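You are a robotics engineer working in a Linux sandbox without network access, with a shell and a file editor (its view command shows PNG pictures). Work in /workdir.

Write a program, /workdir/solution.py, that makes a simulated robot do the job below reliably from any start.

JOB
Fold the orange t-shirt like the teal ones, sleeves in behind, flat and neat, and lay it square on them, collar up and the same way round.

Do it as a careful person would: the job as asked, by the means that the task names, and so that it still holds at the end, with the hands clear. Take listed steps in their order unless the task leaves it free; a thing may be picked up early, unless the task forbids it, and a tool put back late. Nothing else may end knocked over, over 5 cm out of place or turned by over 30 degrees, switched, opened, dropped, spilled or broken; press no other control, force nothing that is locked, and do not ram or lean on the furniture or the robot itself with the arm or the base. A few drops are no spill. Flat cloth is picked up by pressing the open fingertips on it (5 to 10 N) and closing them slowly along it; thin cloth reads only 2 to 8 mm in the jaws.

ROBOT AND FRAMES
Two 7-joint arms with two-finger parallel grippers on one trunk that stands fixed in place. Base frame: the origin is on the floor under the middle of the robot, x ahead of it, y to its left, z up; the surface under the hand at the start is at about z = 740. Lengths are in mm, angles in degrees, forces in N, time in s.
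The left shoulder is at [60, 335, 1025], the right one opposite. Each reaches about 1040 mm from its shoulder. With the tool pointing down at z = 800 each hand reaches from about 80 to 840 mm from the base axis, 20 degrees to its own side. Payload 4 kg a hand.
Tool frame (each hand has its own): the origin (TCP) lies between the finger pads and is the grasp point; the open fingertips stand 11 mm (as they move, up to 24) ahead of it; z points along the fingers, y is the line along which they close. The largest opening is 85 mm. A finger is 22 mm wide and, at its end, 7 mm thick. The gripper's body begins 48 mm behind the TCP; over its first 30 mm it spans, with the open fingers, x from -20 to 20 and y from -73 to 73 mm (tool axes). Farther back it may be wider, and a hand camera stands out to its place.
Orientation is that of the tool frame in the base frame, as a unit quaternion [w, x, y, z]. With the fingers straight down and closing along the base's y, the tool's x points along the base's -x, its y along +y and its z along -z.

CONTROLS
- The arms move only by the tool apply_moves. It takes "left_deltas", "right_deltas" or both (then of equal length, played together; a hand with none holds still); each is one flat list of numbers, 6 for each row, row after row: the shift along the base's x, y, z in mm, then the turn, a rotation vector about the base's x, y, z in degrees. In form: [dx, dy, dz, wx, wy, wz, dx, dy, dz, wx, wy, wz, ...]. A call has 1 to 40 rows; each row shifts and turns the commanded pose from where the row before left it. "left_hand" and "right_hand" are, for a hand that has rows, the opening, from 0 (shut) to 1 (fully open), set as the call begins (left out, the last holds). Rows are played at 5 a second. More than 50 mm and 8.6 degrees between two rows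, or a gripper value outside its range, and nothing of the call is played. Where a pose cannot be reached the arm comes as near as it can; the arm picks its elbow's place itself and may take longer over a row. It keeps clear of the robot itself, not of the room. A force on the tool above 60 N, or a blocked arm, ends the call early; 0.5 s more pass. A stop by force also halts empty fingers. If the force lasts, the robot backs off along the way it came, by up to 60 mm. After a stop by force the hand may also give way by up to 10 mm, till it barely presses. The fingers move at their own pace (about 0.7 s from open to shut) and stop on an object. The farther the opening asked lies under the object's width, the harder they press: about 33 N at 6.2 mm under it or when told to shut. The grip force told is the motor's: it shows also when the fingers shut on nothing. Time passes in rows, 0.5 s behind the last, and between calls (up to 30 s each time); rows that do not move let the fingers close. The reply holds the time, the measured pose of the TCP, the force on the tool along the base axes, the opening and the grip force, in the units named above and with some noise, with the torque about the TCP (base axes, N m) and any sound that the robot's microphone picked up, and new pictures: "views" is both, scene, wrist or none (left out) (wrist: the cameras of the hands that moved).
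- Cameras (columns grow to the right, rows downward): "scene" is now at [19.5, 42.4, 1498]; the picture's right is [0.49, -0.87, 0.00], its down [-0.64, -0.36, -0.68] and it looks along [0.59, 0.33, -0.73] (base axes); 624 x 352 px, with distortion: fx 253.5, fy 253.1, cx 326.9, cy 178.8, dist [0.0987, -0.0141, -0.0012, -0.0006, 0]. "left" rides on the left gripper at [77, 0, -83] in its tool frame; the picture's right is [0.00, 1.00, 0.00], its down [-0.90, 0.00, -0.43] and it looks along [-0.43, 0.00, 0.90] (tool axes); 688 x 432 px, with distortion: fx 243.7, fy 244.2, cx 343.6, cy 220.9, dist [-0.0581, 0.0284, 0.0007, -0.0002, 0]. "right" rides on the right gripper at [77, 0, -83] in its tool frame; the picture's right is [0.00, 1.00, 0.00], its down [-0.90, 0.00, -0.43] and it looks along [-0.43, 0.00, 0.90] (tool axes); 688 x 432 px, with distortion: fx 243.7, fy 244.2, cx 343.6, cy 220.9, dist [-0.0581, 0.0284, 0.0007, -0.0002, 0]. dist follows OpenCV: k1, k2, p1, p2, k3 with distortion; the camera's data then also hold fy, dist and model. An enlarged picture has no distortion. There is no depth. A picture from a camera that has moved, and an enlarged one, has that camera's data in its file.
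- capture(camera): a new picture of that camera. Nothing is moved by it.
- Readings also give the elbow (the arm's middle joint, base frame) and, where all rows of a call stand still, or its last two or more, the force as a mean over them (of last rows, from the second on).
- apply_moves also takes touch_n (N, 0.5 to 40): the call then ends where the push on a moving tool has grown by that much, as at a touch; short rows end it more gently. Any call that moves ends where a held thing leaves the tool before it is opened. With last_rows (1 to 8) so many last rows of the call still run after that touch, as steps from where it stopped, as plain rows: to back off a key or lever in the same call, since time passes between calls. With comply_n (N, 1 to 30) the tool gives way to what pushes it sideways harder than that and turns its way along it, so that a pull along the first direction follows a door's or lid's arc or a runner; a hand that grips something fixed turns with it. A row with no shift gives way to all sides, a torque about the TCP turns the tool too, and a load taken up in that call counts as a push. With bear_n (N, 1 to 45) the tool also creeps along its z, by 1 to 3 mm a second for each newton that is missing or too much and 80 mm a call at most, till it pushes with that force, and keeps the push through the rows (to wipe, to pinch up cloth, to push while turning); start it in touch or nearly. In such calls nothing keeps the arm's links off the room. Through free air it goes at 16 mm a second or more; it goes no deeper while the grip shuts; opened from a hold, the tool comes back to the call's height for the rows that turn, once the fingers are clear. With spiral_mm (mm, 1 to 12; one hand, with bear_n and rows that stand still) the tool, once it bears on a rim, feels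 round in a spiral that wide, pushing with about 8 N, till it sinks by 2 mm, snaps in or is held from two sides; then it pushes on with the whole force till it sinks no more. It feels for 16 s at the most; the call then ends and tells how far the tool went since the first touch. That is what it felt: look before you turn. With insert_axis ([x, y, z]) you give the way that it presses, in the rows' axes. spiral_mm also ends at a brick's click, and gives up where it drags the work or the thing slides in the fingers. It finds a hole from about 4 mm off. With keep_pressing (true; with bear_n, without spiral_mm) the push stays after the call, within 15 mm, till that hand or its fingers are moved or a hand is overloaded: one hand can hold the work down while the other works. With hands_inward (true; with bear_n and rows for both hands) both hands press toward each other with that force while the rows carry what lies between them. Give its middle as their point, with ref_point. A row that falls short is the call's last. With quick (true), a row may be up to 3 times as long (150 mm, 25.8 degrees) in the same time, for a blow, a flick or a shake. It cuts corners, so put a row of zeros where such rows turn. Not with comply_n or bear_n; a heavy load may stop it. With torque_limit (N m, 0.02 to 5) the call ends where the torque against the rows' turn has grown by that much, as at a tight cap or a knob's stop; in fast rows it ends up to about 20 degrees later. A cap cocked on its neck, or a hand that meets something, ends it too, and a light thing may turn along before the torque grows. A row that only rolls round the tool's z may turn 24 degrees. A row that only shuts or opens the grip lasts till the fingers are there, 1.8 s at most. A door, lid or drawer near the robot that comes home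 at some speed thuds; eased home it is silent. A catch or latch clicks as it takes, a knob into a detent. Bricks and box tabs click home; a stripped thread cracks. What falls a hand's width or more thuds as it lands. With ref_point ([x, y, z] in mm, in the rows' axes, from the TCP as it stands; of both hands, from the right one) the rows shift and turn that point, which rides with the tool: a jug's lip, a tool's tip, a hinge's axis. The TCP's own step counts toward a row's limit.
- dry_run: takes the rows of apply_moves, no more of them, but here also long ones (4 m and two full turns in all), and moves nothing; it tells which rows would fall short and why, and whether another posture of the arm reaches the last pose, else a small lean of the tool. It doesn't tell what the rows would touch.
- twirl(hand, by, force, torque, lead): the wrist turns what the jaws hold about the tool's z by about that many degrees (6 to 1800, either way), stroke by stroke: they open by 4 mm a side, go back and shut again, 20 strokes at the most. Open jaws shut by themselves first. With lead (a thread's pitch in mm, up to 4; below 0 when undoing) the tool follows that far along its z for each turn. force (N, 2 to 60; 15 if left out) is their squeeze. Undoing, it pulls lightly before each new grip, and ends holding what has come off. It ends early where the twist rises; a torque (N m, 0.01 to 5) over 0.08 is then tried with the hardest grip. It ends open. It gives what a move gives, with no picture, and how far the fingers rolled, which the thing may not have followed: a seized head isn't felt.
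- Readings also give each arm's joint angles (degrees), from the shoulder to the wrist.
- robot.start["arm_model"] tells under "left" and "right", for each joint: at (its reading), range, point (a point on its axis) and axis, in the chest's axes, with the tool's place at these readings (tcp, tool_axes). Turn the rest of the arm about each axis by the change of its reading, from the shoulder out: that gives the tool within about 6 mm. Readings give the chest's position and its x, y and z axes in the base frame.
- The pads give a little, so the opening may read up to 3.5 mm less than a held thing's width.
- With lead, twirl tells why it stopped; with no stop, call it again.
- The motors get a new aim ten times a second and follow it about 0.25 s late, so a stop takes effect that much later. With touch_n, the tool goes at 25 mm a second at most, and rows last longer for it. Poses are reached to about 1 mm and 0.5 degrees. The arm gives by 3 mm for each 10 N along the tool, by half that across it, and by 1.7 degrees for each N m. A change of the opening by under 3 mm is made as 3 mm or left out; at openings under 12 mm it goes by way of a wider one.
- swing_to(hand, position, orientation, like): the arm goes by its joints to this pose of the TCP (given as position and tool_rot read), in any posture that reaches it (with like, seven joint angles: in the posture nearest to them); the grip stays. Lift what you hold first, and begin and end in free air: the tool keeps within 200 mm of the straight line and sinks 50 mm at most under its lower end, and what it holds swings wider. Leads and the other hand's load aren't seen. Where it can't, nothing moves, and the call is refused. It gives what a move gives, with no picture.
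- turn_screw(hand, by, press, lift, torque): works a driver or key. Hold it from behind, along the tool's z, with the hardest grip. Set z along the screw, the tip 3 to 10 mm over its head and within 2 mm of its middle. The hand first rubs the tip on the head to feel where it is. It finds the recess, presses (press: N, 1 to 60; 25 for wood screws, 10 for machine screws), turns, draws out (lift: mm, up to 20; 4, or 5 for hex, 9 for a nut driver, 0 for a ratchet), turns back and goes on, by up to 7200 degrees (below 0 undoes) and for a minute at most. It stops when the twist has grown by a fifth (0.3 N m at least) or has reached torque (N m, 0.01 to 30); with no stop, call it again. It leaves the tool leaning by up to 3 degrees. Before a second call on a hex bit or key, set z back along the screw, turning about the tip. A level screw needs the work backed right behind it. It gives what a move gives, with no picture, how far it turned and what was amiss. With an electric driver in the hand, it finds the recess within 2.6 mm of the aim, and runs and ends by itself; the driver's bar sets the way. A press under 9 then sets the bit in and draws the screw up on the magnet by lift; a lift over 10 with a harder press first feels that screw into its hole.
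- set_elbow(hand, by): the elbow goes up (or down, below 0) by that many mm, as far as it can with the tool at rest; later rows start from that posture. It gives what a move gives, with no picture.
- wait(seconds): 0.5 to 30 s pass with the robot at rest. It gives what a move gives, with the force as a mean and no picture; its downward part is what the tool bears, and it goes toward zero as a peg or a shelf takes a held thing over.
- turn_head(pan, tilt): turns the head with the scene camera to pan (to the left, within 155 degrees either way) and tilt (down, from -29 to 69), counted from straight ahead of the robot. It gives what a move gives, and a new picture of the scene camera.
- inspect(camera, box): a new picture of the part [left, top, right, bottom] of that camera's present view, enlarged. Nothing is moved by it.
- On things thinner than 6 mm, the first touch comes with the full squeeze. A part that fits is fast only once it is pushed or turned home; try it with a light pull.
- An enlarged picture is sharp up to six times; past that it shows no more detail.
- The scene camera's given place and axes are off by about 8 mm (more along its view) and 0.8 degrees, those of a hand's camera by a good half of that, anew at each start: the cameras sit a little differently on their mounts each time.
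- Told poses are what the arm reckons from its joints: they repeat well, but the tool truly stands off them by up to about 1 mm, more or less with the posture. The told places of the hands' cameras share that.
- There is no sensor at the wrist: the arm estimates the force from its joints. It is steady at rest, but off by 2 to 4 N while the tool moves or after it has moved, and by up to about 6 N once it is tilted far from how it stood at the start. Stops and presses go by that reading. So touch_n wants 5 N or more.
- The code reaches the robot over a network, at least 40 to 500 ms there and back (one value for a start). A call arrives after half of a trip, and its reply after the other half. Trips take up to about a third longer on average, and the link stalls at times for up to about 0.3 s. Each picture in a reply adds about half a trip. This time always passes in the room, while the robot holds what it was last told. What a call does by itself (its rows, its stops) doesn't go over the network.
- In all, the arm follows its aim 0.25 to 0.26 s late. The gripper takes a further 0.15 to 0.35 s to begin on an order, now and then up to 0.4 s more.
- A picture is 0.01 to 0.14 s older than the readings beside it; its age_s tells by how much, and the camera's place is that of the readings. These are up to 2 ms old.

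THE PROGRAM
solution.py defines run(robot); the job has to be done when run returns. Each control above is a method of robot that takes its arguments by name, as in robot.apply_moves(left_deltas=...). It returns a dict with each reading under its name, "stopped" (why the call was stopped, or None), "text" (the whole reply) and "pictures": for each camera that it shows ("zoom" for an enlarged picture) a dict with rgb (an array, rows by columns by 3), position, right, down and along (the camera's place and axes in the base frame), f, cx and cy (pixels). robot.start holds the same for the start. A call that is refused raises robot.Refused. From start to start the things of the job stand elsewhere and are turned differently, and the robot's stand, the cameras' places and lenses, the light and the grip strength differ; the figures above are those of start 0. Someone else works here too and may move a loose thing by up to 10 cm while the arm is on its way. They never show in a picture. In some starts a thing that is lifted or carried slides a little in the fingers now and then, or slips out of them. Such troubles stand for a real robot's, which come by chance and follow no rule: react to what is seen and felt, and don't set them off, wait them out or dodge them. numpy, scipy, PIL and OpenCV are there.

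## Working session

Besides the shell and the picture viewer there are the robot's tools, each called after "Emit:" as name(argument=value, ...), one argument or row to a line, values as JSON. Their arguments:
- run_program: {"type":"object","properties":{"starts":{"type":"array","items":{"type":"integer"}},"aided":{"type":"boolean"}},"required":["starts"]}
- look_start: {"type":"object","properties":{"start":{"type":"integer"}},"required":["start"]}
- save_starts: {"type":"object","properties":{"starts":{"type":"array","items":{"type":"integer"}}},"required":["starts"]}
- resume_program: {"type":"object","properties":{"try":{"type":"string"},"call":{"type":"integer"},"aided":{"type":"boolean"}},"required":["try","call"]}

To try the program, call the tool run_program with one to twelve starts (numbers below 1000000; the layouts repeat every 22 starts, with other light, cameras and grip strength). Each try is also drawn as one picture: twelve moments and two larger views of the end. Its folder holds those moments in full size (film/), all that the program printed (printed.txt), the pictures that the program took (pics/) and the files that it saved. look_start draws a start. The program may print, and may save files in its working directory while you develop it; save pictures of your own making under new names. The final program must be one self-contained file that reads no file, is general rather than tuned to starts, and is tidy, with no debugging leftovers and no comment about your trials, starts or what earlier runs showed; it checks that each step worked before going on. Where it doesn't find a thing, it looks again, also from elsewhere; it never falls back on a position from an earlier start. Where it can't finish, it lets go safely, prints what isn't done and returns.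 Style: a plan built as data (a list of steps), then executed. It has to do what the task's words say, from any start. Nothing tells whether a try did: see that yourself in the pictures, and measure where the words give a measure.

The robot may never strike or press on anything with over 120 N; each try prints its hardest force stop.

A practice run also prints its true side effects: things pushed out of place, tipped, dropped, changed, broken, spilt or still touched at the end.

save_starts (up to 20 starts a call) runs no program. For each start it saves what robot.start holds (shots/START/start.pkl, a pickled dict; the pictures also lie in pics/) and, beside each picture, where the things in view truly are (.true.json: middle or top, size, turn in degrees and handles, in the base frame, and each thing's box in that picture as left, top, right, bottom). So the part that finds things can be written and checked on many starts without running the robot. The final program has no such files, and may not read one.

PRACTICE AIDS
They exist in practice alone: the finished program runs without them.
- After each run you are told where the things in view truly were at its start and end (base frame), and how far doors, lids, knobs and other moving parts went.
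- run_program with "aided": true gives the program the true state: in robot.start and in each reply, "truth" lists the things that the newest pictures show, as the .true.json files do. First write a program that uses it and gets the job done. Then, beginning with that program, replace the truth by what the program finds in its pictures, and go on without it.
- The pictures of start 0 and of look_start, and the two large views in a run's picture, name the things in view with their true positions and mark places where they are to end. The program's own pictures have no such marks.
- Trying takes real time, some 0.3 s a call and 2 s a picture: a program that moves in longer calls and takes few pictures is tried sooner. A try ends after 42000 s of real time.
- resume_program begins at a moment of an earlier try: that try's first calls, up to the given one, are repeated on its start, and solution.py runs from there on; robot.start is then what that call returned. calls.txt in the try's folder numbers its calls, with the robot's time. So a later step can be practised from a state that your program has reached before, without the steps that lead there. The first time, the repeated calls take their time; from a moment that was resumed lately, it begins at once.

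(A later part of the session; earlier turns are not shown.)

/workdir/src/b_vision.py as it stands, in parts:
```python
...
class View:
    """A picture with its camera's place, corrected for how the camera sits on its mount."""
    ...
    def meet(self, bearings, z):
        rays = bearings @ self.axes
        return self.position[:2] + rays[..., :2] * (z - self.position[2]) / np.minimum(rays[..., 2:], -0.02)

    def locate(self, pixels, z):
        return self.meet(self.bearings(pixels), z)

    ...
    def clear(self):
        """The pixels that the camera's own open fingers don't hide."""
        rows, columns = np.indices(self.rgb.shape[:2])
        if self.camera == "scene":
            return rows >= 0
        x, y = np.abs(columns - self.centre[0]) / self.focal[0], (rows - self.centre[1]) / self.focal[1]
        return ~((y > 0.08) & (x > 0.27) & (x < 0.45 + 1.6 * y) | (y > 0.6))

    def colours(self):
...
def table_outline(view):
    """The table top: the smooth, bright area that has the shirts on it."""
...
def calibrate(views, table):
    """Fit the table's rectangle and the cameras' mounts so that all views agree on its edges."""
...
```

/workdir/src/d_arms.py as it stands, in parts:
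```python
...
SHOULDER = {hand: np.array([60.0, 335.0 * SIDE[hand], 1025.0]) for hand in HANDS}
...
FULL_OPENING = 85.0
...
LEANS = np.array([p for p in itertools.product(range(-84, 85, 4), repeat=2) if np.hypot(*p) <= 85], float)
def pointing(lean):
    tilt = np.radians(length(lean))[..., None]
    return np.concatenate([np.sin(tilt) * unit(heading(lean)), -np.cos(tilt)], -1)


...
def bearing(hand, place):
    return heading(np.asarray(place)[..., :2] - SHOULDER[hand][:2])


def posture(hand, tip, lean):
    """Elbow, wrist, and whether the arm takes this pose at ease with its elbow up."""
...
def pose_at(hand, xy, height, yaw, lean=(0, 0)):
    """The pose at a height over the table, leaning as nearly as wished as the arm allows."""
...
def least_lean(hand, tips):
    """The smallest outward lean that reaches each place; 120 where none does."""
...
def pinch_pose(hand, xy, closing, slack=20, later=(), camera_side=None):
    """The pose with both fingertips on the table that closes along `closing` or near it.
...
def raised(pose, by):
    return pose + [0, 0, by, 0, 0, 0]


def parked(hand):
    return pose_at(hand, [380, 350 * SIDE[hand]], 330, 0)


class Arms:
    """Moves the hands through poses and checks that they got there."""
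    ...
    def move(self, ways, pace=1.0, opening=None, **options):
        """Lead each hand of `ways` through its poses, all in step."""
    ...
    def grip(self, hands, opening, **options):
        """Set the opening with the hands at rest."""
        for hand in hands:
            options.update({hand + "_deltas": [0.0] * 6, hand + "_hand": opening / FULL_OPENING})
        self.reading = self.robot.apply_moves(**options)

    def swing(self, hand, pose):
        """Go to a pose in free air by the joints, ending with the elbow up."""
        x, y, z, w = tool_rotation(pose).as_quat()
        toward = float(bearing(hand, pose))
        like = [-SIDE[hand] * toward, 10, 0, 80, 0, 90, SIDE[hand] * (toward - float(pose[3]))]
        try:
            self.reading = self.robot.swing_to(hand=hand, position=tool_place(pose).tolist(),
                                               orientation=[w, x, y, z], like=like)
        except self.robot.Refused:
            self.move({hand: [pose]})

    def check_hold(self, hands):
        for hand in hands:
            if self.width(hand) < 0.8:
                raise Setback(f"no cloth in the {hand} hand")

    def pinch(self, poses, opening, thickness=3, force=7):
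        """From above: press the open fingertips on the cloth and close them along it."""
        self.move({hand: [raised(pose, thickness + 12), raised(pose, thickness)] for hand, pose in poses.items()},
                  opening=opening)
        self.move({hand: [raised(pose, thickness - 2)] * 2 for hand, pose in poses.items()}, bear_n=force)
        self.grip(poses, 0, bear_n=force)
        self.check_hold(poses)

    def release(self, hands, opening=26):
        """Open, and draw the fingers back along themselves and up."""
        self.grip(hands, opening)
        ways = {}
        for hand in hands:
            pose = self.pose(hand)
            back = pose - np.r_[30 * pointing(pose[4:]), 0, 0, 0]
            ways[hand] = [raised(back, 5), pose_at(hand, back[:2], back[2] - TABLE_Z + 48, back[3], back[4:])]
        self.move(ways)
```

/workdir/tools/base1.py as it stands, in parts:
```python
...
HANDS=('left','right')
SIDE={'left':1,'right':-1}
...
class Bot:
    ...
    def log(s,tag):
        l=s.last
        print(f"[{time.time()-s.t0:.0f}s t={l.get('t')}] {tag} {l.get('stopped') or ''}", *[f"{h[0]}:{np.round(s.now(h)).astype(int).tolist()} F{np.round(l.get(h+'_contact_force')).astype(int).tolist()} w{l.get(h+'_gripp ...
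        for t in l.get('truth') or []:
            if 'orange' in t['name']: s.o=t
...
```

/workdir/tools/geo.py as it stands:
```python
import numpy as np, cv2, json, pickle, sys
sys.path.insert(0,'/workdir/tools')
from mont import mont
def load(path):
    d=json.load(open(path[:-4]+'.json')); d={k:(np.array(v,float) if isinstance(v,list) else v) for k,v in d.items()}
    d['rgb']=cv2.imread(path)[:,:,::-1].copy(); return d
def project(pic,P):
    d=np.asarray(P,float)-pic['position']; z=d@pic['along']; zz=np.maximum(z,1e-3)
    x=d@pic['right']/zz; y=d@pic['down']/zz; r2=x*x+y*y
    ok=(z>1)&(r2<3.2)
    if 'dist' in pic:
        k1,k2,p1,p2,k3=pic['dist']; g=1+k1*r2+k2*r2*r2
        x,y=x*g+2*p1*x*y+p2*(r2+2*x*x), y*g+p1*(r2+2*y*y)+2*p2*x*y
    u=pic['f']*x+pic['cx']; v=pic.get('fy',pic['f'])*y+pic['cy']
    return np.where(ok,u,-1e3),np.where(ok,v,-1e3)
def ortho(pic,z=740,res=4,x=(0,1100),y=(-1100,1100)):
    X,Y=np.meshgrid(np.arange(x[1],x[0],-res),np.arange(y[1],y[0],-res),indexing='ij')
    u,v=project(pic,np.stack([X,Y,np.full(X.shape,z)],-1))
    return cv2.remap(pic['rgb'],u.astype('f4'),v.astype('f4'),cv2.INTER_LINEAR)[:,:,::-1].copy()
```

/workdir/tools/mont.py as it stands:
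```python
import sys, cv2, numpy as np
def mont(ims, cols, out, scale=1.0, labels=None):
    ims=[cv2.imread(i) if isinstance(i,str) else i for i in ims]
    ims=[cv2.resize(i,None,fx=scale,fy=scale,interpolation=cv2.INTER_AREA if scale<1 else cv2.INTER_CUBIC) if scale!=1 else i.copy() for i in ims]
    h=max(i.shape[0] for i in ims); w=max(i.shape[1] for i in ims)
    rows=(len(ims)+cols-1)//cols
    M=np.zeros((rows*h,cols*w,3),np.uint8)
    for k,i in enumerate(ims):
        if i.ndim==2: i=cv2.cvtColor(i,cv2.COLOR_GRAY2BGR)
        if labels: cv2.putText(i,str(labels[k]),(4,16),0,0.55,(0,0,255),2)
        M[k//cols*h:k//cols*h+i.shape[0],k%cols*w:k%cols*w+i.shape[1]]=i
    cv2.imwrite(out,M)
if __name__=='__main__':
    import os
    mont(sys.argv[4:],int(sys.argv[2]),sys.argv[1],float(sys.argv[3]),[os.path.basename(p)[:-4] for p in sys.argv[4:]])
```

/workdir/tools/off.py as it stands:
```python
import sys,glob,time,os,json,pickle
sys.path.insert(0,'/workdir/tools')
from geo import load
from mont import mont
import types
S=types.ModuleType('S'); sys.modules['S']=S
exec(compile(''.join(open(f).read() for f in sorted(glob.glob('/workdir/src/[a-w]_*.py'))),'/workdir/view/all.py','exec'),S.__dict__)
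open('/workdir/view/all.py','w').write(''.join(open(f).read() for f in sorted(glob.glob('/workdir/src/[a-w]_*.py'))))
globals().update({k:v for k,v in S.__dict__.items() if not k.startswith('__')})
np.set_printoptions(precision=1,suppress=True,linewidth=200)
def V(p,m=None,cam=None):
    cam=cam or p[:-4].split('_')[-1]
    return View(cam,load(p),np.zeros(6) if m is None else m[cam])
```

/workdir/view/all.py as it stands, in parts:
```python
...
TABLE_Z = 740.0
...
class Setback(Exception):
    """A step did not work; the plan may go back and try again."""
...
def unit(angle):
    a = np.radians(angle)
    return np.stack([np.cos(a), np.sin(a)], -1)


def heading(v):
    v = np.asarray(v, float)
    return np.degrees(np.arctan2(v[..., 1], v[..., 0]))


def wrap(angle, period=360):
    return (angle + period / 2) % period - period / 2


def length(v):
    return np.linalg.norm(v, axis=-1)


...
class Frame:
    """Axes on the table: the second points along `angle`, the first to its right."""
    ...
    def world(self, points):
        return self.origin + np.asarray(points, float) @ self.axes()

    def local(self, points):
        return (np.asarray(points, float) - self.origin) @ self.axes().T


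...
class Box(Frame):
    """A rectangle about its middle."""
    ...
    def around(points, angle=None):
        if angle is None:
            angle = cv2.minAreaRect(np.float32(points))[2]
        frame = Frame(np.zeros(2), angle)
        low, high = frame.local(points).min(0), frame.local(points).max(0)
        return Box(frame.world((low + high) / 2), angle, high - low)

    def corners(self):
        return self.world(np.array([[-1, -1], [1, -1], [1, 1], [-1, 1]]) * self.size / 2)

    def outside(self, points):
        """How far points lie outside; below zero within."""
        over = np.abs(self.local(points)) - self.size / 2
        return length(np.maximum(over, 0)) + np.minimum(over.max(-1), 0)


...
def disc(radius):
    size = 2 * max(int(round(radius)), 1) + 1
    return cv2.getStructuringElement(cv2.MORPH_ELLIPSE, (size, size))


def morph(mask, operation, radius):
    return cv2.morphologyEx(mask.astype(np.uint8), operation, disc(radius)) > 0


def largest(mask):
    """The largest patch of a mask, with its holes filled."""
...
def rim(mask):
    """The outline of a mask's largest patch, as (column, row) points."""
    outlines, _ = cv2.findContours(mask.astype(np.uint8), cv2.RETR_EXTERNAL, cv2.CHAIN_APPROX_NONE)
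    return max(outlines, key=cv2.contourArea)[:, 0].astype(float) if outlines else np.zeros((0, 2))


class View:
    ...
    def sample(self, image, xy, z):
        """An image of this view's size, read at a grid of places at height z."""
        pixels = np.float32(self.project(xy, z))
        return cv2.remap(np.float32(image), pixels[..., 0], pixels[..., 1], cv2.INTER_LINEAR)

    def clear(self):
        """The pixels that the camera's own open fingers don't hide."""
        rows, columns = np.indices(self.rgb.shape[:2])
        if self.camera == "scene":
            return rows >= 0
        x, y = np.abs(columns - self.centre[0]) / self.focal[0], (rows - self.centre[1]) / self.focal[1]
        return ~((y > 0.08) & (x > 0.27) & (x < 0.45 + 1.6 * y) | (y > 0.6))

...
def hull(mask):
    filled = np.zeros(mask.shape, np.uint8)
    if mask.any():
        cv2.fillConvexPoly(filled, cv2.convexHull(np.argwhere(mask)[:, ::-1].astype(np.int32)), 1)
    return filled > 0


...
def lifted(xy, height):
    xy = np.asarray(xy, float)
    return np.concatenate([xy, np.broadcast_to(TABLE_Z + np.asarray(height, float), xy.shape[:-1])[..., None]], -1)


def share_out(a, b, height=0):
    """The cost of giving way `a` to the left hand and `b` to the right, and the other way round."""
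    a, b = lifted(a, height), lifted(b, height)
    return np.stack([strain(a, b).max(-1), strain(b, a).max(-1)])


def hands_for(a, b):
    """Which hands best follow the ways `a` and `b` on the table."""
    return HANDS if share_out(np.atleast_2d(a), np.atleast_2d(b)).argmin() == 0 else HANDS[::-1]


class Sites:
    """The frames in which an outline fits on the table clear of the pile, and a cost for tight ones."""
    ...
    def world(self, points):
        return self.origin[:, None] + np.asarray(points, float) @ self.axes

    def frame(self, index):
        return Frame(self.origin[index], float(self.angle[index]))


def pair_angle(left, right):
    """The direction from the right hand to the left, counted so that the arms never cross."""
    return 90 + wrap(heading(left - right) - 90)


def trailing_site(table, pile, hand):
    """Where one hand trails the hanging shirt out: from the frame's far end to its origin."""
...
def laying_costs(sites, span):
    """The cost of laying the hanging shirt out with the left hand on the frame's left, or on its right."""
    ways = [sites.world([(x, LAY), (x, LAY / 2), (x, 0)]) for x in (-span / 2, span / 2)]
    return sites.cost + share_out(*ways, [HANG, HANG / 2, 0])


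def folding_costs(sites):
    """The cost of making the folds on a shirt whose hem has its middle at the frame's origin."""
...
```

View /workdir/view/a.png

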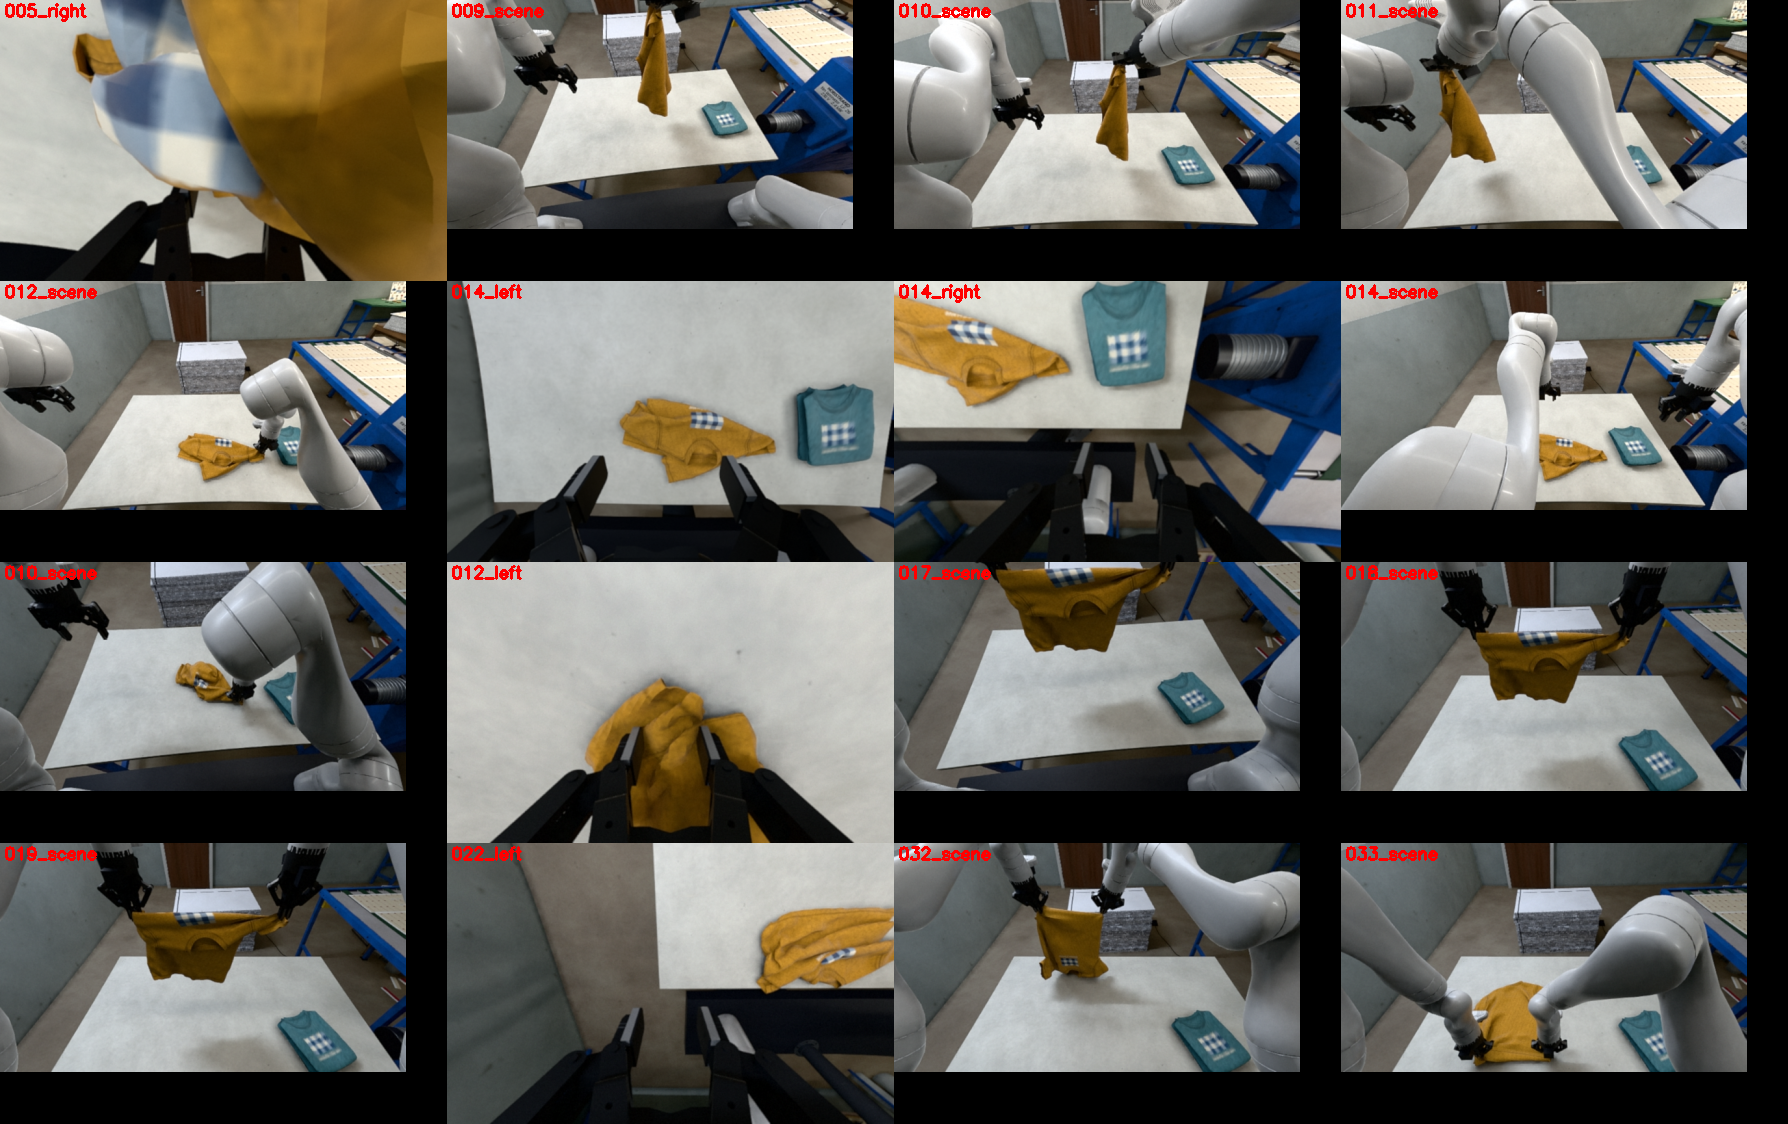

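```bash
cd /workdir && cat > src/c_shirt.py <<'EOF'
# ---------------------------------------------------------------- the shirts
# The spread shirt's own frame has its origin in the middle of the hem and points to the collar.

HALF_SHIRT = np.array([(152, 0), (152, 275), (190, 265), (238, 350), (135, 405), (55, 432)], float)
SHIRT = np.vstack([HALF_SHIRT, HALF_SHIRT[::-1] * [-1, 1]])
LONGEST, TRAIL = 520, 560  # hanging from one hand: the height, and the way over which it is laid out
HANG, LAY = 450, 490       # the same from two hands
CELL = 2.0


def along_outline(corners, step):
    """Evenly spaced points round a closed outline."""
    ring = np.vstack([corners, corners[:1]])
    run = np.r_[0, np.cumsum(length(np.diff(ring, axis=0)))]
    at = np.arange(0, run[-1], step)
    return np.c_[np.interp(at, run, ring[:, 0]), np.interp(at, run, ring[:, 1])]


@dataclass
class Tip:
    """A corner of an outline; `cover` is the share of a small disc round it that is cloth."""
    place: np.ndarray
    inward: float
    cover: float


class Sighting:
    """A map, as from straight above, of the cloth of one colour in a view."""

    def __init__(self, view, colour, near, z=TABLE_Z + 4, reach=440):
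        steps = np.arange(-reach, reach, CELL)
        self.view, self.corner = view, np.asarray(near, float) - reach
        self.places = near + np.stack(np.meshgrid(steps, steps), -1)
        colours = view.colours()
        layers = view.sample(np.dstack([colours[colour], colours["blue"], view.clear()]), self.places, z) > 0.5
        self.seen = layers[..., 2]
        plain = morph(layers[..., 0] & self.seen, cv2.MORPH_OPEN, 1)
        check = morph(morph(layers[..., 1] & self.seen, cv2.MORPH_OPEN, 1), cv2.MORPH_CLOSE, 8)
        self.mask = largest(plain | morph(plain | check, cv2.MORPH_CLOSE, 8) & morph(check, cv2.MORPH_DILATE, 14)
                            & hull(largest(morph(plain, cv2.MORPH_CLOSE, 8))))
        self.area = self.mask.sum() * CELL ** 2
        if self.area < 1500:
            raise Setback(f"the {colour} cloth is not in view")
        self.centre = self.places[self.mask].mean(0)
        self.print = self.places[check & self.mask]
        outline = ndimage.gaussian_filter1d(self.corner + CELL * rim(self.mask), 1.0, axis=0, mode="wrap")
        self.outline = along_outline(outline, 3)
        self.open_edge = self.read(morph(self.seen, cv2.MORPH_ERODE, 3), self.outline) > 0.5

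    def read(self, layer, points):
        cells = (np.asarray(points, float) - self.corner) / CELL
        return ndimage.map_coordinates(np.float32(layer), [cells[..., 1], cells[..., 0]], order=1)

    def tips(self, radius=36):
        kernel = np.float32(disc(radius / CELL))
        offsets = np.indices(kernel.shape)[::-1] - len(kernel) // 2
        cover, *pull = (self.read(cv2.filter2D(np.float32(self.mask), -1, np.float32(k / kernel.sum())), self.outline)
                        for k in (kernel, *(kernel * offsets)))
        sharp = (cover == ndimage.minimum_filter1d(cover, 25, mode="wrap")) & (cover < 0.43) & self.open_edge
        tips = [Tip(self.outline[k], float(heading([pull[0][k], pull[1][k]])), cover[k]) for k in np.flatnonzero(sharp)]
        return sorted(tips, key=lambda tip: tip.cover)


def fit_shirt(sighting):
    """The frame in which the spread shirt's outline best encloses and follows what is seen."""
    shape = cv2.fillPoly(np.zeros((500, 500), np.uint8), [np.int32(SHIRT / CELL + [250, 150])], 1)
    beyond = CELL * (ndimage.distance_transform_edt(1 - shape) - ndimage.distance_transform_edt(shape))
    points = sighting.outline[::3]

    def misfit(x):
        cells = Frame(x[:2] - 230 * unit(x[2]), x[2]).local(points) / CELL + [250, 150]
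        off = ndimage.map_coordinates(beyond, cells.T[::-1], order=1, mode="nearest")
        return np.where(off > 0, 1.3, -1) * np.sqrt(np.log1p((off / 8) ** 2))

    fits = [optimize.least_squares(misfit, np.r_[sighting.centre, angle], x_scale=[4, 4, 1], max_nfev=25)
            for angle in range(0, 360, 20)]
    x = min(fits, key=lambda fit: fit.cost).x
    return Frame(x[:2] - 230 * unit(x[2]), wrap(x[2]))


def pile_box(sighting):
    """The pile's rectangle, pointing to the collar: the print lies toward the other end."""
    box = Box.around(sighting.outline)
    angle = box.angle + (90 if box.size[0] > box.size[1] else 0)
    if len(sighting.print) < 200 or not sighting.open_edge.all():
        raise Setback("the pile is not in full view")
    if (sighting.print.mean(0) - box.origin) @ unit(angle) > 0:
        angle += 180
    return Box.around(sighting.outline, wrap(angle))


EOF
cat >> tools/off.py <<'EOF'
def show(s,z=744,half=330,scale=1.0,frame=None,marks=(),tips=True,outline=True,angle=0,centre=None,polys=(),gain=1.0):
    """ortho picture of a sighting; `angle` (base heading) is up"""
    F=Frame(np.array(s.centre if centre is None else centre,float),angle); res=2/scale
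    st=np.arange(-half,half,res); xy=F.world(np.stack(np.meshgrid(st,-st),-1))
    im=np.ascontiguousarray(np.clip(s.view.sample(s.view.rgb,xy,z)*gain,0,255).astype(np.uint8)[:,:,::-1])
    px=lambda p:np.int32(np.round((F.local(p)*[1,-1]+half)/res))
    if outline: cv2.polylines(im,[px(s.outline)],True,(255,0,0),1)
    if tips:
        for t in s.tips():
            cv2.line(im,tuple(px(t.place)),tuple(px(t.place+22*unit(t.inward))),(0,0,0),1); cv2.putText(im,'%d'%(100*t.cover),tuple(px(t.place-18*unit(t.inward))+[-8,4]),0,0.35,(0,0,0),1)
    if frame is not None: cv2.polylines(im,[px(frame.world(S.SHIRT))],True,(0,160,0),1)
    for p in polys: cv2.polylines(im,[px(p)],True,(255,0,255),1)
    for k,m in enumerate(marks): cv2.circle(im,tuple(px(np.array(m[:2]))),3,[(0,0,255),(0,0,255),(255,0,255),(255,0,255),(0,255,0)][k%5],-1)
    return im
EOF
ls runs/008_start1/pics/*.png | xargs -n1 basename | tr '\n' ' '; cat > /tmp/t1.py <<'EOF'
exec(open('/workdir/tools/off.py').read())
import ast
ims=[]
for d in sorted(glob.glob('/workdir/runs/008_*')):
    T=ast.literal_eval([l for l in open(d+'/printed.txt') if l.startswith('TRUTH')][0][6:])
    o=[t for t in T if 'orange' in t['name']][0]
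    p=[q for q in sorted(glob.glob(d+'/pics/*.png')) if q.endswith(('left' if o['centre'][1]>0 else 'right')+'.png')][-1]
    t=time.time(); s=Sighting(V(p),'orange',np.array(o['centre'][:2])); print(p,s.area,len(s.print),time.time()-t)
    ims.append(show(s,half=200,scale=1.6,marks=o['own_corners']))
for p,c in (('007_start2/pics/039_left',(500,100)),('007_start2/pics/050_left',(500,0)),('005_start12/pics/014_left',(450,-100)),('007_start2/pics/059_left',(500,0))):
    s=Sighting(V('/workdir/runs/'+p+'.png'),'orange',np.array(c)); t=time.time(); f=fit_shirt(s); print(s.area,time.time()-t)
    ims.append(show(s,half=320,frame=f))
mont(ims,6,'/workdir/view/a.png')
EOF
python3 /tmp/t1.py
```

```text
000_left.png 000_right.png 000_scene.png 001_scene.png 002_left.png 002_right.png 003_left.png 003_right.png 003_scene.png /workdir/runs/008_start0/pics/003_left.png 29384.0 299 0.1310262680053711
/workdir/runs/008_start1/pics/003_right.png 28440.0 98 0.09674358367919922
/workdir/runs/008_start11/pics/003_right.png 26468.0 139 0.08039021492004395
/workdir/runs/008_start13/pics/003_left.png 22004.0 0 0.07776355743408203
/workdir/runs/008_start15/pics/003_left.png 34664.0 186 0.0765385627746582
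/workdir/runs/008_start16/pics/003_right.png 27564.0 164 0.07863378524780273
/workdir/runs/008_start18/pics/009_right.png 30092.0 272 0.08092570304870605
/workdir/runs/008_start20/pics/003_right.png 27244.0 133 0.07948470115661621
/workdir/runs/008_start3/pics/003_right.png 28316.0 146 0.07969927787780762
/workdir/runs/008_start6/pics/009_right.png 29164.0 318 0.07869648933410645
/workdir/runs/008_start7/pics/003_right.png 29828.0 71 0.07906246185302734
/workdir/runs/008_start9/pics/003_right.png 27920.0 96 0.07976651191711426
110728.0 0.2654404640197754
130672.0 0.22357869148254395
53228.0 0.1926710605621338
106044.0 0.20990395545959473
```

View /workdir/view/a.png

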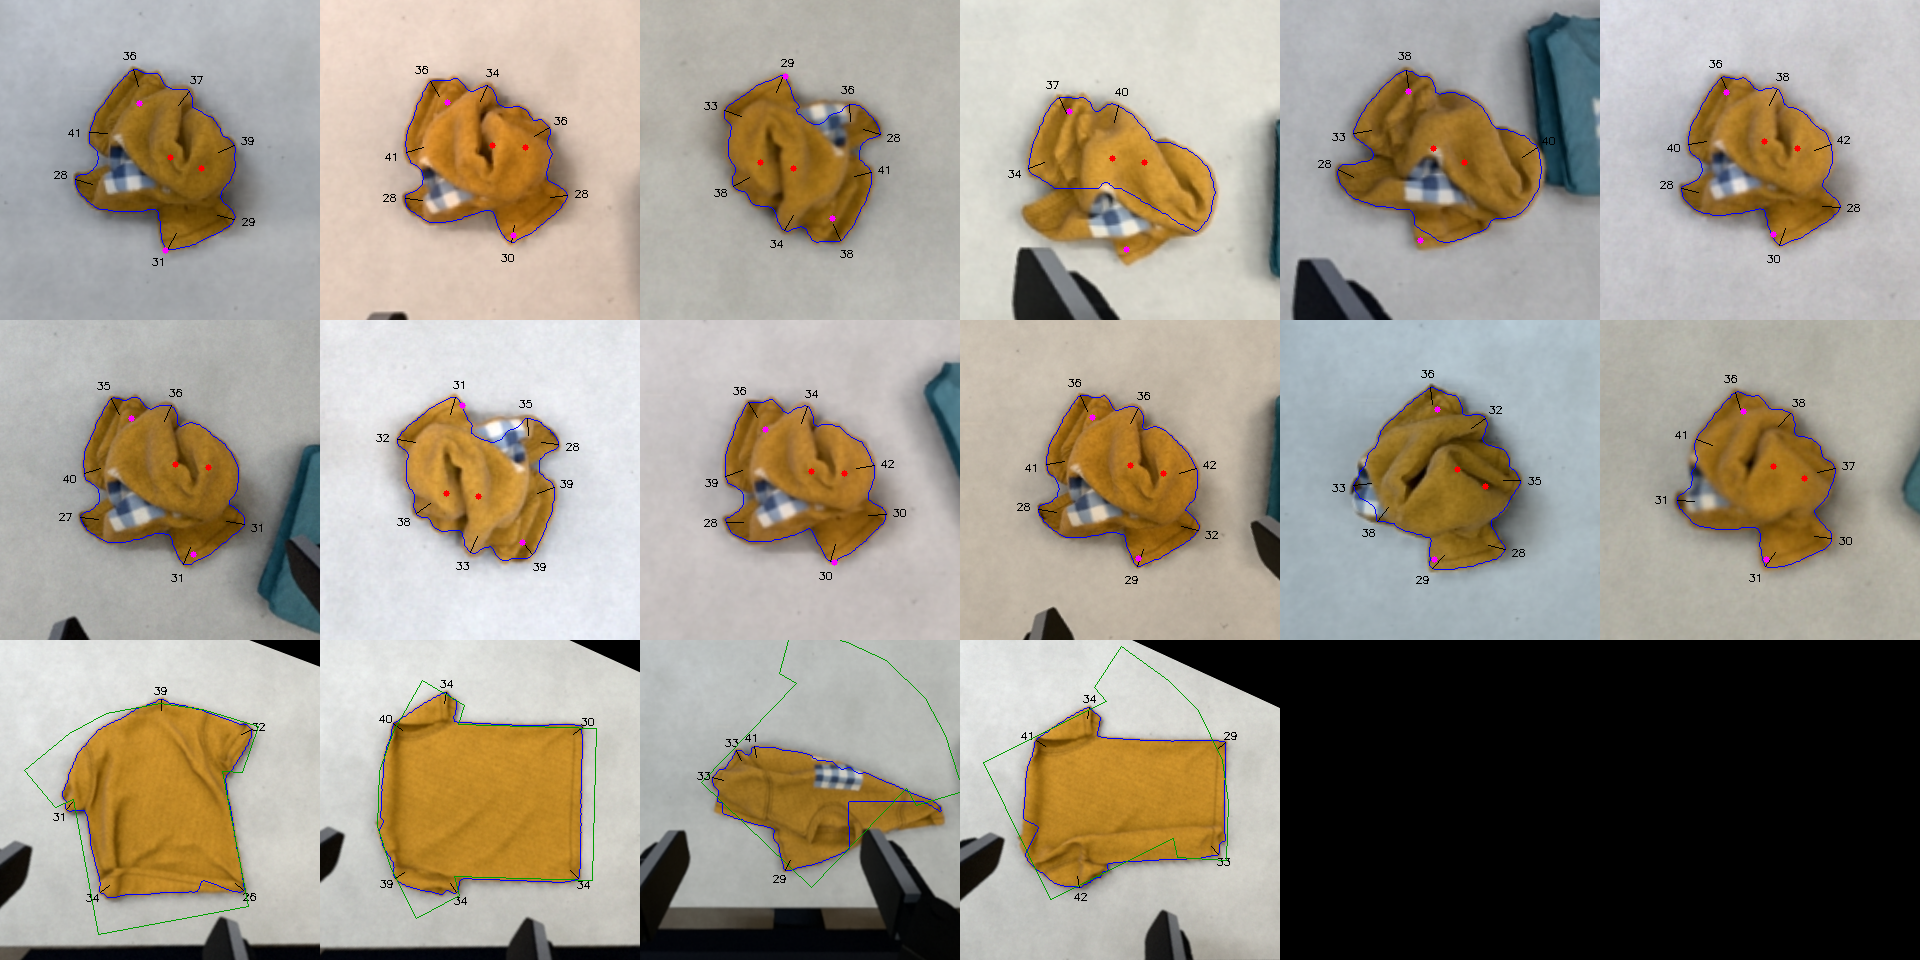

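```bash
cd /workdir && python3 - <<'EOF'
import re
p='src/b_vision.py'; s=open(p).read()
s=s.replace("""        return ~((y > 0.08) & (x > 0.27) & (x < 0.45 + 1.6 * y) | (y > 0.6))
""","""        bright = self.rgb.max(2)
        dark = morph(bright < 0.3 * np.percentile(bright, 95), cv2.MORPH_OPEN, self.focal[0] / 80)
        return ~(morph(dark & (y > 0.12) & (x < 0.45 + 1.6 * y), cv2.MORPH_DILATE, self.focal[0] / 22) | (y > 0.6))
""")
open(p,'w').write(s)
EOF
cat > src/f_job.py <<'EOF'
# ---------------------------------------------------------------- looking

class Job:
    """The robot and what it knows of the table, the pile and the shirt."""

    def __init__(self, robot):
        self.robot, self.arms = robot, Arms(robot)
        self.mounts = {camera: np.zeros(6) for camera in ("scene",) + HANDS}
        self.table = self.pile = self.pile_top = self.shirt = self.frame = None
        self.where = {}

    def views(self, reading):
        return [View(camera, picture, self.mounts[camera]) for camera, picture in reading["pictures"].items()]

    def view_over(self, place, distance, yaw=None):
        """A picture from the nearer hand, held over a place while the other keeps aside."""
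        hand = "left" if place[1] > 0 else "right"
        toward = bearing(hand, place)
        yaw = toward if yaw is None else toward + wrap(yaw - toward, 180)
        leans = np.arange(0, 60, 3)[:, None] * unit(toward)
        tips = lifted(place - (70 - 0.07 * distance) * unit(yaw), 0) - distance * pointing(LEANS)
        best = (length(LEANS) + 1000 * ~posture(hand, tips, LEANS)[2]).argmin()
        self.arms.travel({hand: np.r_[tips[best], yaw, LEANS[best]], OTHER[hand]: parked(OTHER[hand])})
        return self.views(self.robot.capture(camera=hand))[0]

    def look(self, colour, distance, z, yaw=None):
        """Map a cloth from above, moving the camera until all of it is in view."""
        for _ in range(3):
            sighting = Sighting(self.view_over(self.where[colour], distance, yaw), colour, self.where[colour], z)
            self.where[colour] = Box.around(sighting.outline).origin
            if sighting.open_edge.all():
                return sighting
            distance += 30
        raise Setback(f"the {colour} cloth is not in full view")

    def look_at_shirt(self, near=None, distance=500, yaw=None):
        if near is not None:
            self.where["orange"] = near
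        self.shirt = self.look("orange", distance, TABLE_Z + 4, yaw)
        return self.shirt

    def look_at_pile(self):
        self.pile = pile_box(self.look("teal", 330, (TABLE_Z + 2 * self.pile_top) / 3))

    def take(self, poses, opening, thickness=3, hover=70):
        """Pinch the shirt at these poses."""
        ways = {hand: raised(poses[hand], hover) if hand in poses else parked(hand) for hand in HANDS}
        self.arms.travel(ways, views="wrist")
        self.arms.pinch(poses, opening, thickness)


def survey(job):
    """Find the table, the pile and the shirt, and learn how the cameras sit."""
    arms = job.arms
    views = job.views(job.robot.start) + job.views(job.robot.turn_head(pan=0, tilt=56))
    for x, y, height, share, tilt, cameras in ((430, 330, 386, 0.5, 0, "wrist"), (476, 380, 437, 0, 15, "both")):
        arms.move({hand: [pose_at(hand, [x, y * SIDE[hand]], height, share * arms.pose(hand)[3], [tilt, 0])] * 2
                   for hand in HANDS}, pace=2.5, views=cameras)
        views += job.views(arms.reading)
    overall = [view for view in views if view.camera == "scene"][-1]
    table = table_outline(overall)
    if table is None:
        raise Setback("the table is not in view")
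    job.table, job.mounts = calibrate(views, table)
    for colour in ("orange", "teal"):
        found = []
        for view in views[-3:]:
            places = view.locate(np.argwhere(morph(view.colours()[colour], cv2.MORPH_OPEN, 2))[:, ::-1], TABLE_Z + 30)
            found.append(places[job.table.outside(places) < 0])
        job.where[colour] = np.median(np.concatenate(found), 0)
    job.pile_top = TABLE_Z + 42
    job.look_at_pile()
    job.look_at_shirt(distance=380)


# ---------------------------------------------------------------- spreading

def trail_out(job, tip):
    """Hang the shirt from one tip, so that it falls open, and trail it out on the table."""
    arms, place = job.arms, tip.place + 20 * unit(tip.inward)
    hand = min(HANDS, key=lambda h: length(place - SHOULDER[h][:2]))
    site = trailing_site(job.table, job.pile, hand)
    pose = pinch_pose(hand, place, tip.inward + 90, 40, camera_side=heading(place - job.shirt.centre))
    job.take({hand: pose}, 34, hover=140)
    end = pinch_pose(hand, site.origin, site.angle + 90, 40, camera_side=pose[3] + site.angle - tip.inward)
    start = site.world((0, TRAIL))
    arms.move({hand: [pose_at(hand, place, 200, pose[3]), pose_at(hand, job.shirt.centre, LONGEST, pose[3]),
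                      pose_at(hand, start, LONGEST, end[3])]}, views="scene")
    arms.check_hold([hand])
    arms.move({hand: [pose_at(hand, site.world((0, TRAIL / 2)), LONGEST / 2, end[3]), raised(end, 10)]}, views="scene")
    arms.release([hand])
    job.look_at_shirt(site.world((0, 230)), yaw=site.angle + 90)


def held_pair(middle, angle, span, height, yaws, lean=(0, 0)):
    """Both hands holding a line of cloth; `yaws` are counted from that line."""
    return {hand: pose_at(hand, middle + SIDE[hand] * span / 2 * unit(angle), height, yaws[hand] + angle, lean)
            for hand in HANDS}


def in_step(*stations):
    return {hand: [station[hand] for station in stations] for hand in stations[0]}


def lay_out(job, places, closings, site, angle, span, tilt=0):
    """Lift the shirt at two places, draw it taut and lay it out toward the site's origin."""
    arms = job.arms
    middle, apart = (places["left"] + places["right"]) / 2, length(places["left"] - places["right"])
    first = pair_angle(places["left"], places["right"])
    poses = {}
    for hand in HANDS:
        later = [(site.world((0, y)) + SIDE[hand] * span / 2 * unit(angle), angle - first) for y in (0, LAY)]
        poses[hand] = pinch_pose(hand, places[hand], closings[hand], later=later)
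    job.take(poses, 34)
    yaws = {hand: poses[hand][3] - first for hand in HANDS}
    slack = np.clip(apart - 15, 200, max(span - 20, 200))
    aloft = (middle + site.world((0, LAY / 2))) / 2
    turned = np.clip((first + angle) / 2, 50, 130)
    arms.move(in_step(held_pair(middle, first, apart - 5, 100, yaws), held_pair(aloft, turned, slack, HANG, yaws)))
    arms.check_hold(HANDS)
    arms.stretch(turned, LONGEST - slack)
    span = length(arms.pose("left")[:3] - arms.pose("right")[:3]) - 6
    arms.move(in_step(held_pair(aloft, turned, span, HANG, yaws),
                      held_pair(site.world((0, LAY)), angle, span, HANG, yaws)), views="scene")
    arms.check_hold(HANDS)
    arms.move(in_step(*(held_pair(site.world((0, share * LAY)), angle, span, height, yaws, lean * unit(site.angle))
                        for share, height, lean in ((0.55, HANG / 2, 0), (0.12, 30, tilt), (0, 7, tilt)))), views="scene")
    arms.release(HANDS)
    job.look_at_shirt(site.world((0, 200)))


def best_site(sites, costs):
    """The cheapest site, and the direction from the right hand to the left when laying there."""
    angles = 90 + wrap(sites.angle + np.array([[90], [-90]]) - 90)
    costs = costs + (np.maximum(np.abs(angles - 90) - 80, 0) / 8) ** 2
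    way, index = np.unravel_index(costs.argmin(), costs.shape)
    log("site", sites.frame(index), way, costs.min())
    return sites.frame(index), float(angles[way, index])


def open_out(job, tips):
    """Lay the shirt out by two of its corners."""
    places = [tip.place + 20 * unit(tip.inward) for tip in tips]
    hands = hands_for(*places)
    sites = Sites(job.table, job.pile, [(-220, -20), (220, -20), (220, 420), (-220, 420)])
    costs = laying_costs(sites, 340)
    for side in (-1, 1):
        costs = costs + share_out(sites.world([(170 * side, 0)]), sites.world([(130 * side, 290)])).min(0) / 2
    site, angle = best_site(sites, costs)
    lay_out(job, dict(zip(hands, places)), {hand: tip.inward + 90 for hand, tip in zip(hands, tips)}, site, angle, 340)


def lay_by_hem(job, tips, face_up):
    """Lay the shirt out face down by the two corners of its hem."""
    places = [tip.place + P["hem_inset"] * unit(tip.inward) for tip in tips]
    hands = hands_for(*places)
    places, tips = dict(zip(hands, places)), dict(zip(hands, tips))
    across = pair_angle(places["left"], places["right"])
    left_on_left = (job.shirt.centre - places["left"]) @ unit(across - 90) > 0
    sites = Sites(job.table, job.pile, SHIRT)
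    costs = laying_costs(sites, 270) + folding_costs(sites)
    costs[int(left_on_left != face_up)] = np.inf
    site, angle = best_site(sites, costs)
    closings = {hand: {"along": across, "across": across + 90, "diag": tips[hand].inward + 90}[P["hem_close"]]
                for hand in HANDS}
    lay_out(job, places, closings, site, angle, 270, 35 if face_up else 0)


# ---------------------------------------------------------------- folding

def fold_over(job, line, places, opening, thickness, tilt, sweep, along=False):
    """Pinch places beyond a line and carry them over it; the line's frame points to where they go."""
    arms = job.arms
    starts = line.local(places)
    ends = starts * [1, -1] - [0, opening / 2 + thickness]
    hands = hands_for(*(line.world([start, end]) for start, end in zip(starts, ends)))
    poses = {hand: pinch_pose(hand, place, line.angle + 90 * along, 15) for hand, place in zip(hands, places)}
    job.take(poses, opening, thickness)
    ways = {}
    for hand, start, end in zip(hands, starts, ends):
        ways[hand] = []
        for turn in np.radians([30, 60, 90, 120, 150, 180]):
            share = (1 - np.cos(turn)) / 2
            height = 0.75 * end[1] * np.sin(turn) + (2 * thickness + 4) * share + 3
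            lean = (1 - share) * poses[hand][4:] - share * tilt * unit(line.angle)
            ways[hand].append(pose_at(hand, line.world(start + share * (end - start)), height, poses[hand][3], lean))
    arms.move(ways, pace=0.7, views="both")
    arms.check_hold(hands)
    arms.release(hands, sweep=sweep * unit(line.angle))


def fold_side(job, side):
    """Fold one side with its sleeve in over the back."""
    frame, v = job.frame, P["side"][side]
    low, high = frame.world([(88 * side, 0), (100 * side, 420)])
    line = Frame(low, heading(high - low) + 90 * side)
    outline = frame.local(job.shirt.outline) * [side, 1]
    bottom = outline[(outline[:, 0] > 100) & (outline[:, 0] < 135), 1].min()
    edge = outline[np.abs(outline[:, 1] - bottom - v["up"]) < 8, 0].max()
    upper = outline[outline[:, 1] > 230]
    cuff = upper[(upper @ unit(5)).argmax()]
    inward = heading(outline[length(outline - cuff) < 40].mean(0) - cuff)
    places = frame.world(np.array([(edge - v["inset"], bottom + v["up"]), cuff + 28 * unit(inward)]) * [side, 1])
    fold_over(job, line, places, v["opening"], 3, v["tilt"], v["sweep"], v.get("along", False))
    job.look_at_shirt(frame.world((0, 215)), 450, frame.angle + 90)


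def fold_in_half(job):
    """Fold the strip so that hem and collar meet."""
    frame, v = job.frame, P["half"]
    outline = frame.local(job.shirt.outline)
    bottom, top = outline[:, 1].min(), outline[:, 1].max()
    middle = (bottom + top) / 2 - 12
    rails = [outline[np.abs(outline[:, 0] - x) < 6, 1] for x in (-v["x"], v["x"])]
    if v["way"] == "hem":
        places = [(x, rail.min() + v["inset"]) for x, rail in zip((-v["x"], v["x"]), rails)]
        line = Frame(frame.world((0, middle)), frame.angle)
    else:
        places = [(x, rail.max() - v["inset"]) for x, rail in zip((-v["x"], v["x"]), rails)]
        line = Frame(frame.world((0, middle)), frame.angle + 180)
    fold_over(job, line, frame.world(places), v["opening"], 7, v["tilt"], v["sweep"])
    job.frame = line
    job.look_at_shirt(line.world((0, 110)), 330)


def lay_on_pile(job):
    """Lift the folded shirt by its fold and drape it on the pile."""
    arms, v = job.arms, P["carry"]
    box = Box.around(job.shirt.outline, job.frame.angle)
    job.look_at_pile()
    pile, top = job.pile, job.pile_top - TABLE_Z
    place = box.world((0, v["inset"] - box.size[1] / 2))
    goal = Frame(pile.world((0, 20 - box.size[1] / 2)), pile.angle)
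    hand = min(HANDS, key=lambda h: length(least_lean(h, lifted([place, goal.origin, pile.origin], 0))).sum()
               + length(goal.origin - SHOULDER[h][:2]) / 100)
    turn = wrap(pile.angle - box.angle + 180 * (P["half"]["way"] == "hem"))
    pose = pinch_pose(hand, place, box.angle + 90 * v["along"], 10, later=[(goal.origin, turn), (pile.origin, turn)])
    job.take({hand: pose}, v["opening"], 12)
    yaw, drop = pose[3] + turn, box.size[1]
    arms.move({hand: [pose_at(hand, box.world((0, -drop / 4)), drop / 2, pose[3]),
                      pose_at(hand, box.origin, top + drop + 30, pose[3])]}, pace=0.7, views="both")
    arms.check_hold([hand])
    arms.move({hand: [pose_at(hand, goal.world((0, drop)), top + drop + 20, yaw)] * 2}, pace=0.8, views="both")
    way = [pose_at(hand, goal.world((0, y * drop)), top + 16 + z * drop, yaw, lean * v["tilt"] * unit(goal.angle))
           for y, z, lean in ((0.95, 0.85, 0), (0.55, 0.65, 0.3), (0.2, 0.35, 0.7), (0.05, 0.1, 1), (0, 0, 1))]
    arms.move({hand: way}, pace=0.6, views="both")
    arms.release([hand], 45, -v["sweep"] * unit(goal.angle))
    job.look_at_shirt(pile.origin, 330)


EOF
python3 - <<'EOF'
p='/workdir/src/d_arms.py'; s=open(p).read()
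i=s.index('    def swing(self'); j=s.index('    def check_hold')
s=s[:i]+'''    def travel(self, poses, **options):
        """Bring the open, empty hands to these poses, and their elbows back up."""
        ways = {hand: [pose, pose] for hand, pose in poses.items() if length(pose - self.pose(hand)) > 5}
        if ways:
            self.move(ways, pace=2, opening=FULL_OPENING, **options)
        for hand in ways:
            sag = posture(hand, poses[hand][:3], poses[hand][4:])[0][2] - self.reading[hand + "_elbow"][2]
            if sag > 70:
                self.reading = {**self.reading, **self.robot.set_elbow(hand=hand, by=float(sag))}

    def stretch(self, angle, most):
        """Move the hands apart along a line until the cloth between them pulls."""
        rows = {hand + "_deltas": np.tile(np.r_[5 * SIDE[hand] * unit(angle), 0, 0, 0, 0], int(most / 10)).tolist()
                for hand in HANDS}
        self.reading = self.robot.apply_moves(**rows, touch_n=5, views="scene")
        self.check_hold(HANDS)

'''+s[j:]
i=s.index('    def release(self')
s=s[:i]+'''    def release(self, hands, opening=26, sweep=(0, 0)):
        """Open, brush along the cloth by `sweep`, and draw the fingers back and up."""
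        self.grip(hands, opening)
        ways = {}
        for hand in hands:
            pose = self.pose(hand) + np.r_[sweep, 0, 0, 0, 0]
            back = pose - np.r_[30 * pointing(pose[4:]), 0, 0, 0]
            ways[hand] = [pose, raised(back, 5), pose_at(hand, back[:2], back[2] - TABLE_Z + 48, back[3], back[4:])]
        self.move(ways)


'''
open(p,'w').write(s)
EOF
python3 - <<'EOF'
import pickle
for k in range(40):
    d=pickle.load(open(f'/workdir/shots/{k}/start.pkl','rb'))
    if k==0: print(d.keys())
    print(k,d['head pan, tilt'],d['left_position'],end=' | ')
EOF
```

```text
dict_keys(['stopped', 'text', 't', 'left_position', 'left_tool_rot', 'left_contact_force', 'left_torque', 'left_gripper_width', 'left_grasp_force', 'left_joint angles', 'left_elbow', 'right_position', 'right_tool_rot', 'right_contact_force', 'right_torque', 'right_gripper_width', 'right_grasp_force', 'right_joint angles', 'right_elbow', 'chest position', 'chest axes', 'head pan, tilt', 'pictures', 'arm_model'])
0 [29.3, 47.2] [405.0, 526.9, 1106.6] | 1 [-27.5, 53.6] [537.1, -82.9, 1011.4] | 2 [-4.9, 55.3] [436.7, 143.1, 1051.6] | 3 [-48.7, 40.5] [373.4, -43.1, 985.9] | 4 [10.5, 55.3] [443.5, 314.5, 1114.7] | 5 [0.4, 51.7] [417.9, 191.4, 1081.8] | 6 [-20.5, 58.6] [450.7, 89.2, 1032.9] | 7 [-4.2, 54.8] [510.0, 188.0, 1050.1] | 8 [-1.2, 50.9] [472.7, 269.3, 1073.2] | 9 [-31.9, 47.7] [451.9, 85.2, 1113.9] | 10 [4.8, 55.3] [519.1, 160.8, 1009.6] | 11 [-25.6, 44.9] [451.8, -87.4, 1088.6] | 12 [-5.3, 54.9] [496.0, 221.7, 1061.2] | 13 [14.7, 61.9] [477.0, 260.6, 1076.1] | 14 [-34.7, 53.4] [375.9, 4.9, 1113.4] | 15 [11.7, 60.0] [506.3, 274.6, 1033.5] | 16 [-25.4, 48.5] [376.0, -6.8, 1034.4] | 17 [-7.0, 56.7] [433.8, 152.5, 1083.2] | 18 [-21.1, 52.3] [515.7, 170.9, 1040.3] | 19 [5.6, 52.9] [508.7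, 190.7, 1041.0] | 20 [-22.2, 38.8] [373.6, -43.3, 1030.2] | 21 [6.8, 52.4] [516.6, 168.0, 1011.2] | 22 [30.9, 47.6] [384.6, 496.3, 1115.8] | 23 [-20.5, 55.0] [373.3, -45.7, 985.9] | 24 [-2.5, 54.9] [500.1, 212.8, 1031.4] | 25 [-24.7, 50.4] [372.7, -46.7, 1057.7] | 26 [6.6, 55.5] [384.3, 252.5, 1112.0] | 27 [-4.6, 51.3] [437.6, 140.6, 1047.1] | 28 [-11.6, 53.2] [525.2, 139.2, 1025.1] | 29 [-5.0, 54.3] [444.2, 119.6, 1062.4] | 30 [-8.6, 51.6] [400.3, 226.4, 1104.7] | 31 [-6.2, 51.1] [433.9, 152.6, 1080.7] | 32 [2.1, 54.5] [439.3, 135.9, 1081.8] | 33 [-31.0, 44.7] [450.6, -91.0, 1055.0] | 34 [-5.3, 54.7] [474.5, 264.5, 1029.6] | 35 [8.2, 62.9] [455.8, 294.7, 1102.4] | 36 [-25.0, 57.5] [541.0, -50.2, 1089.5] | 37 [23.1, 60.8] [506.7, 370.1, 1036.2] | 38 [-31.4, 48.8] [375.4, -27.9, 1055.8] | 39 [3.6, 58.7] [492.2, 230.6, 1055.3] | 
```

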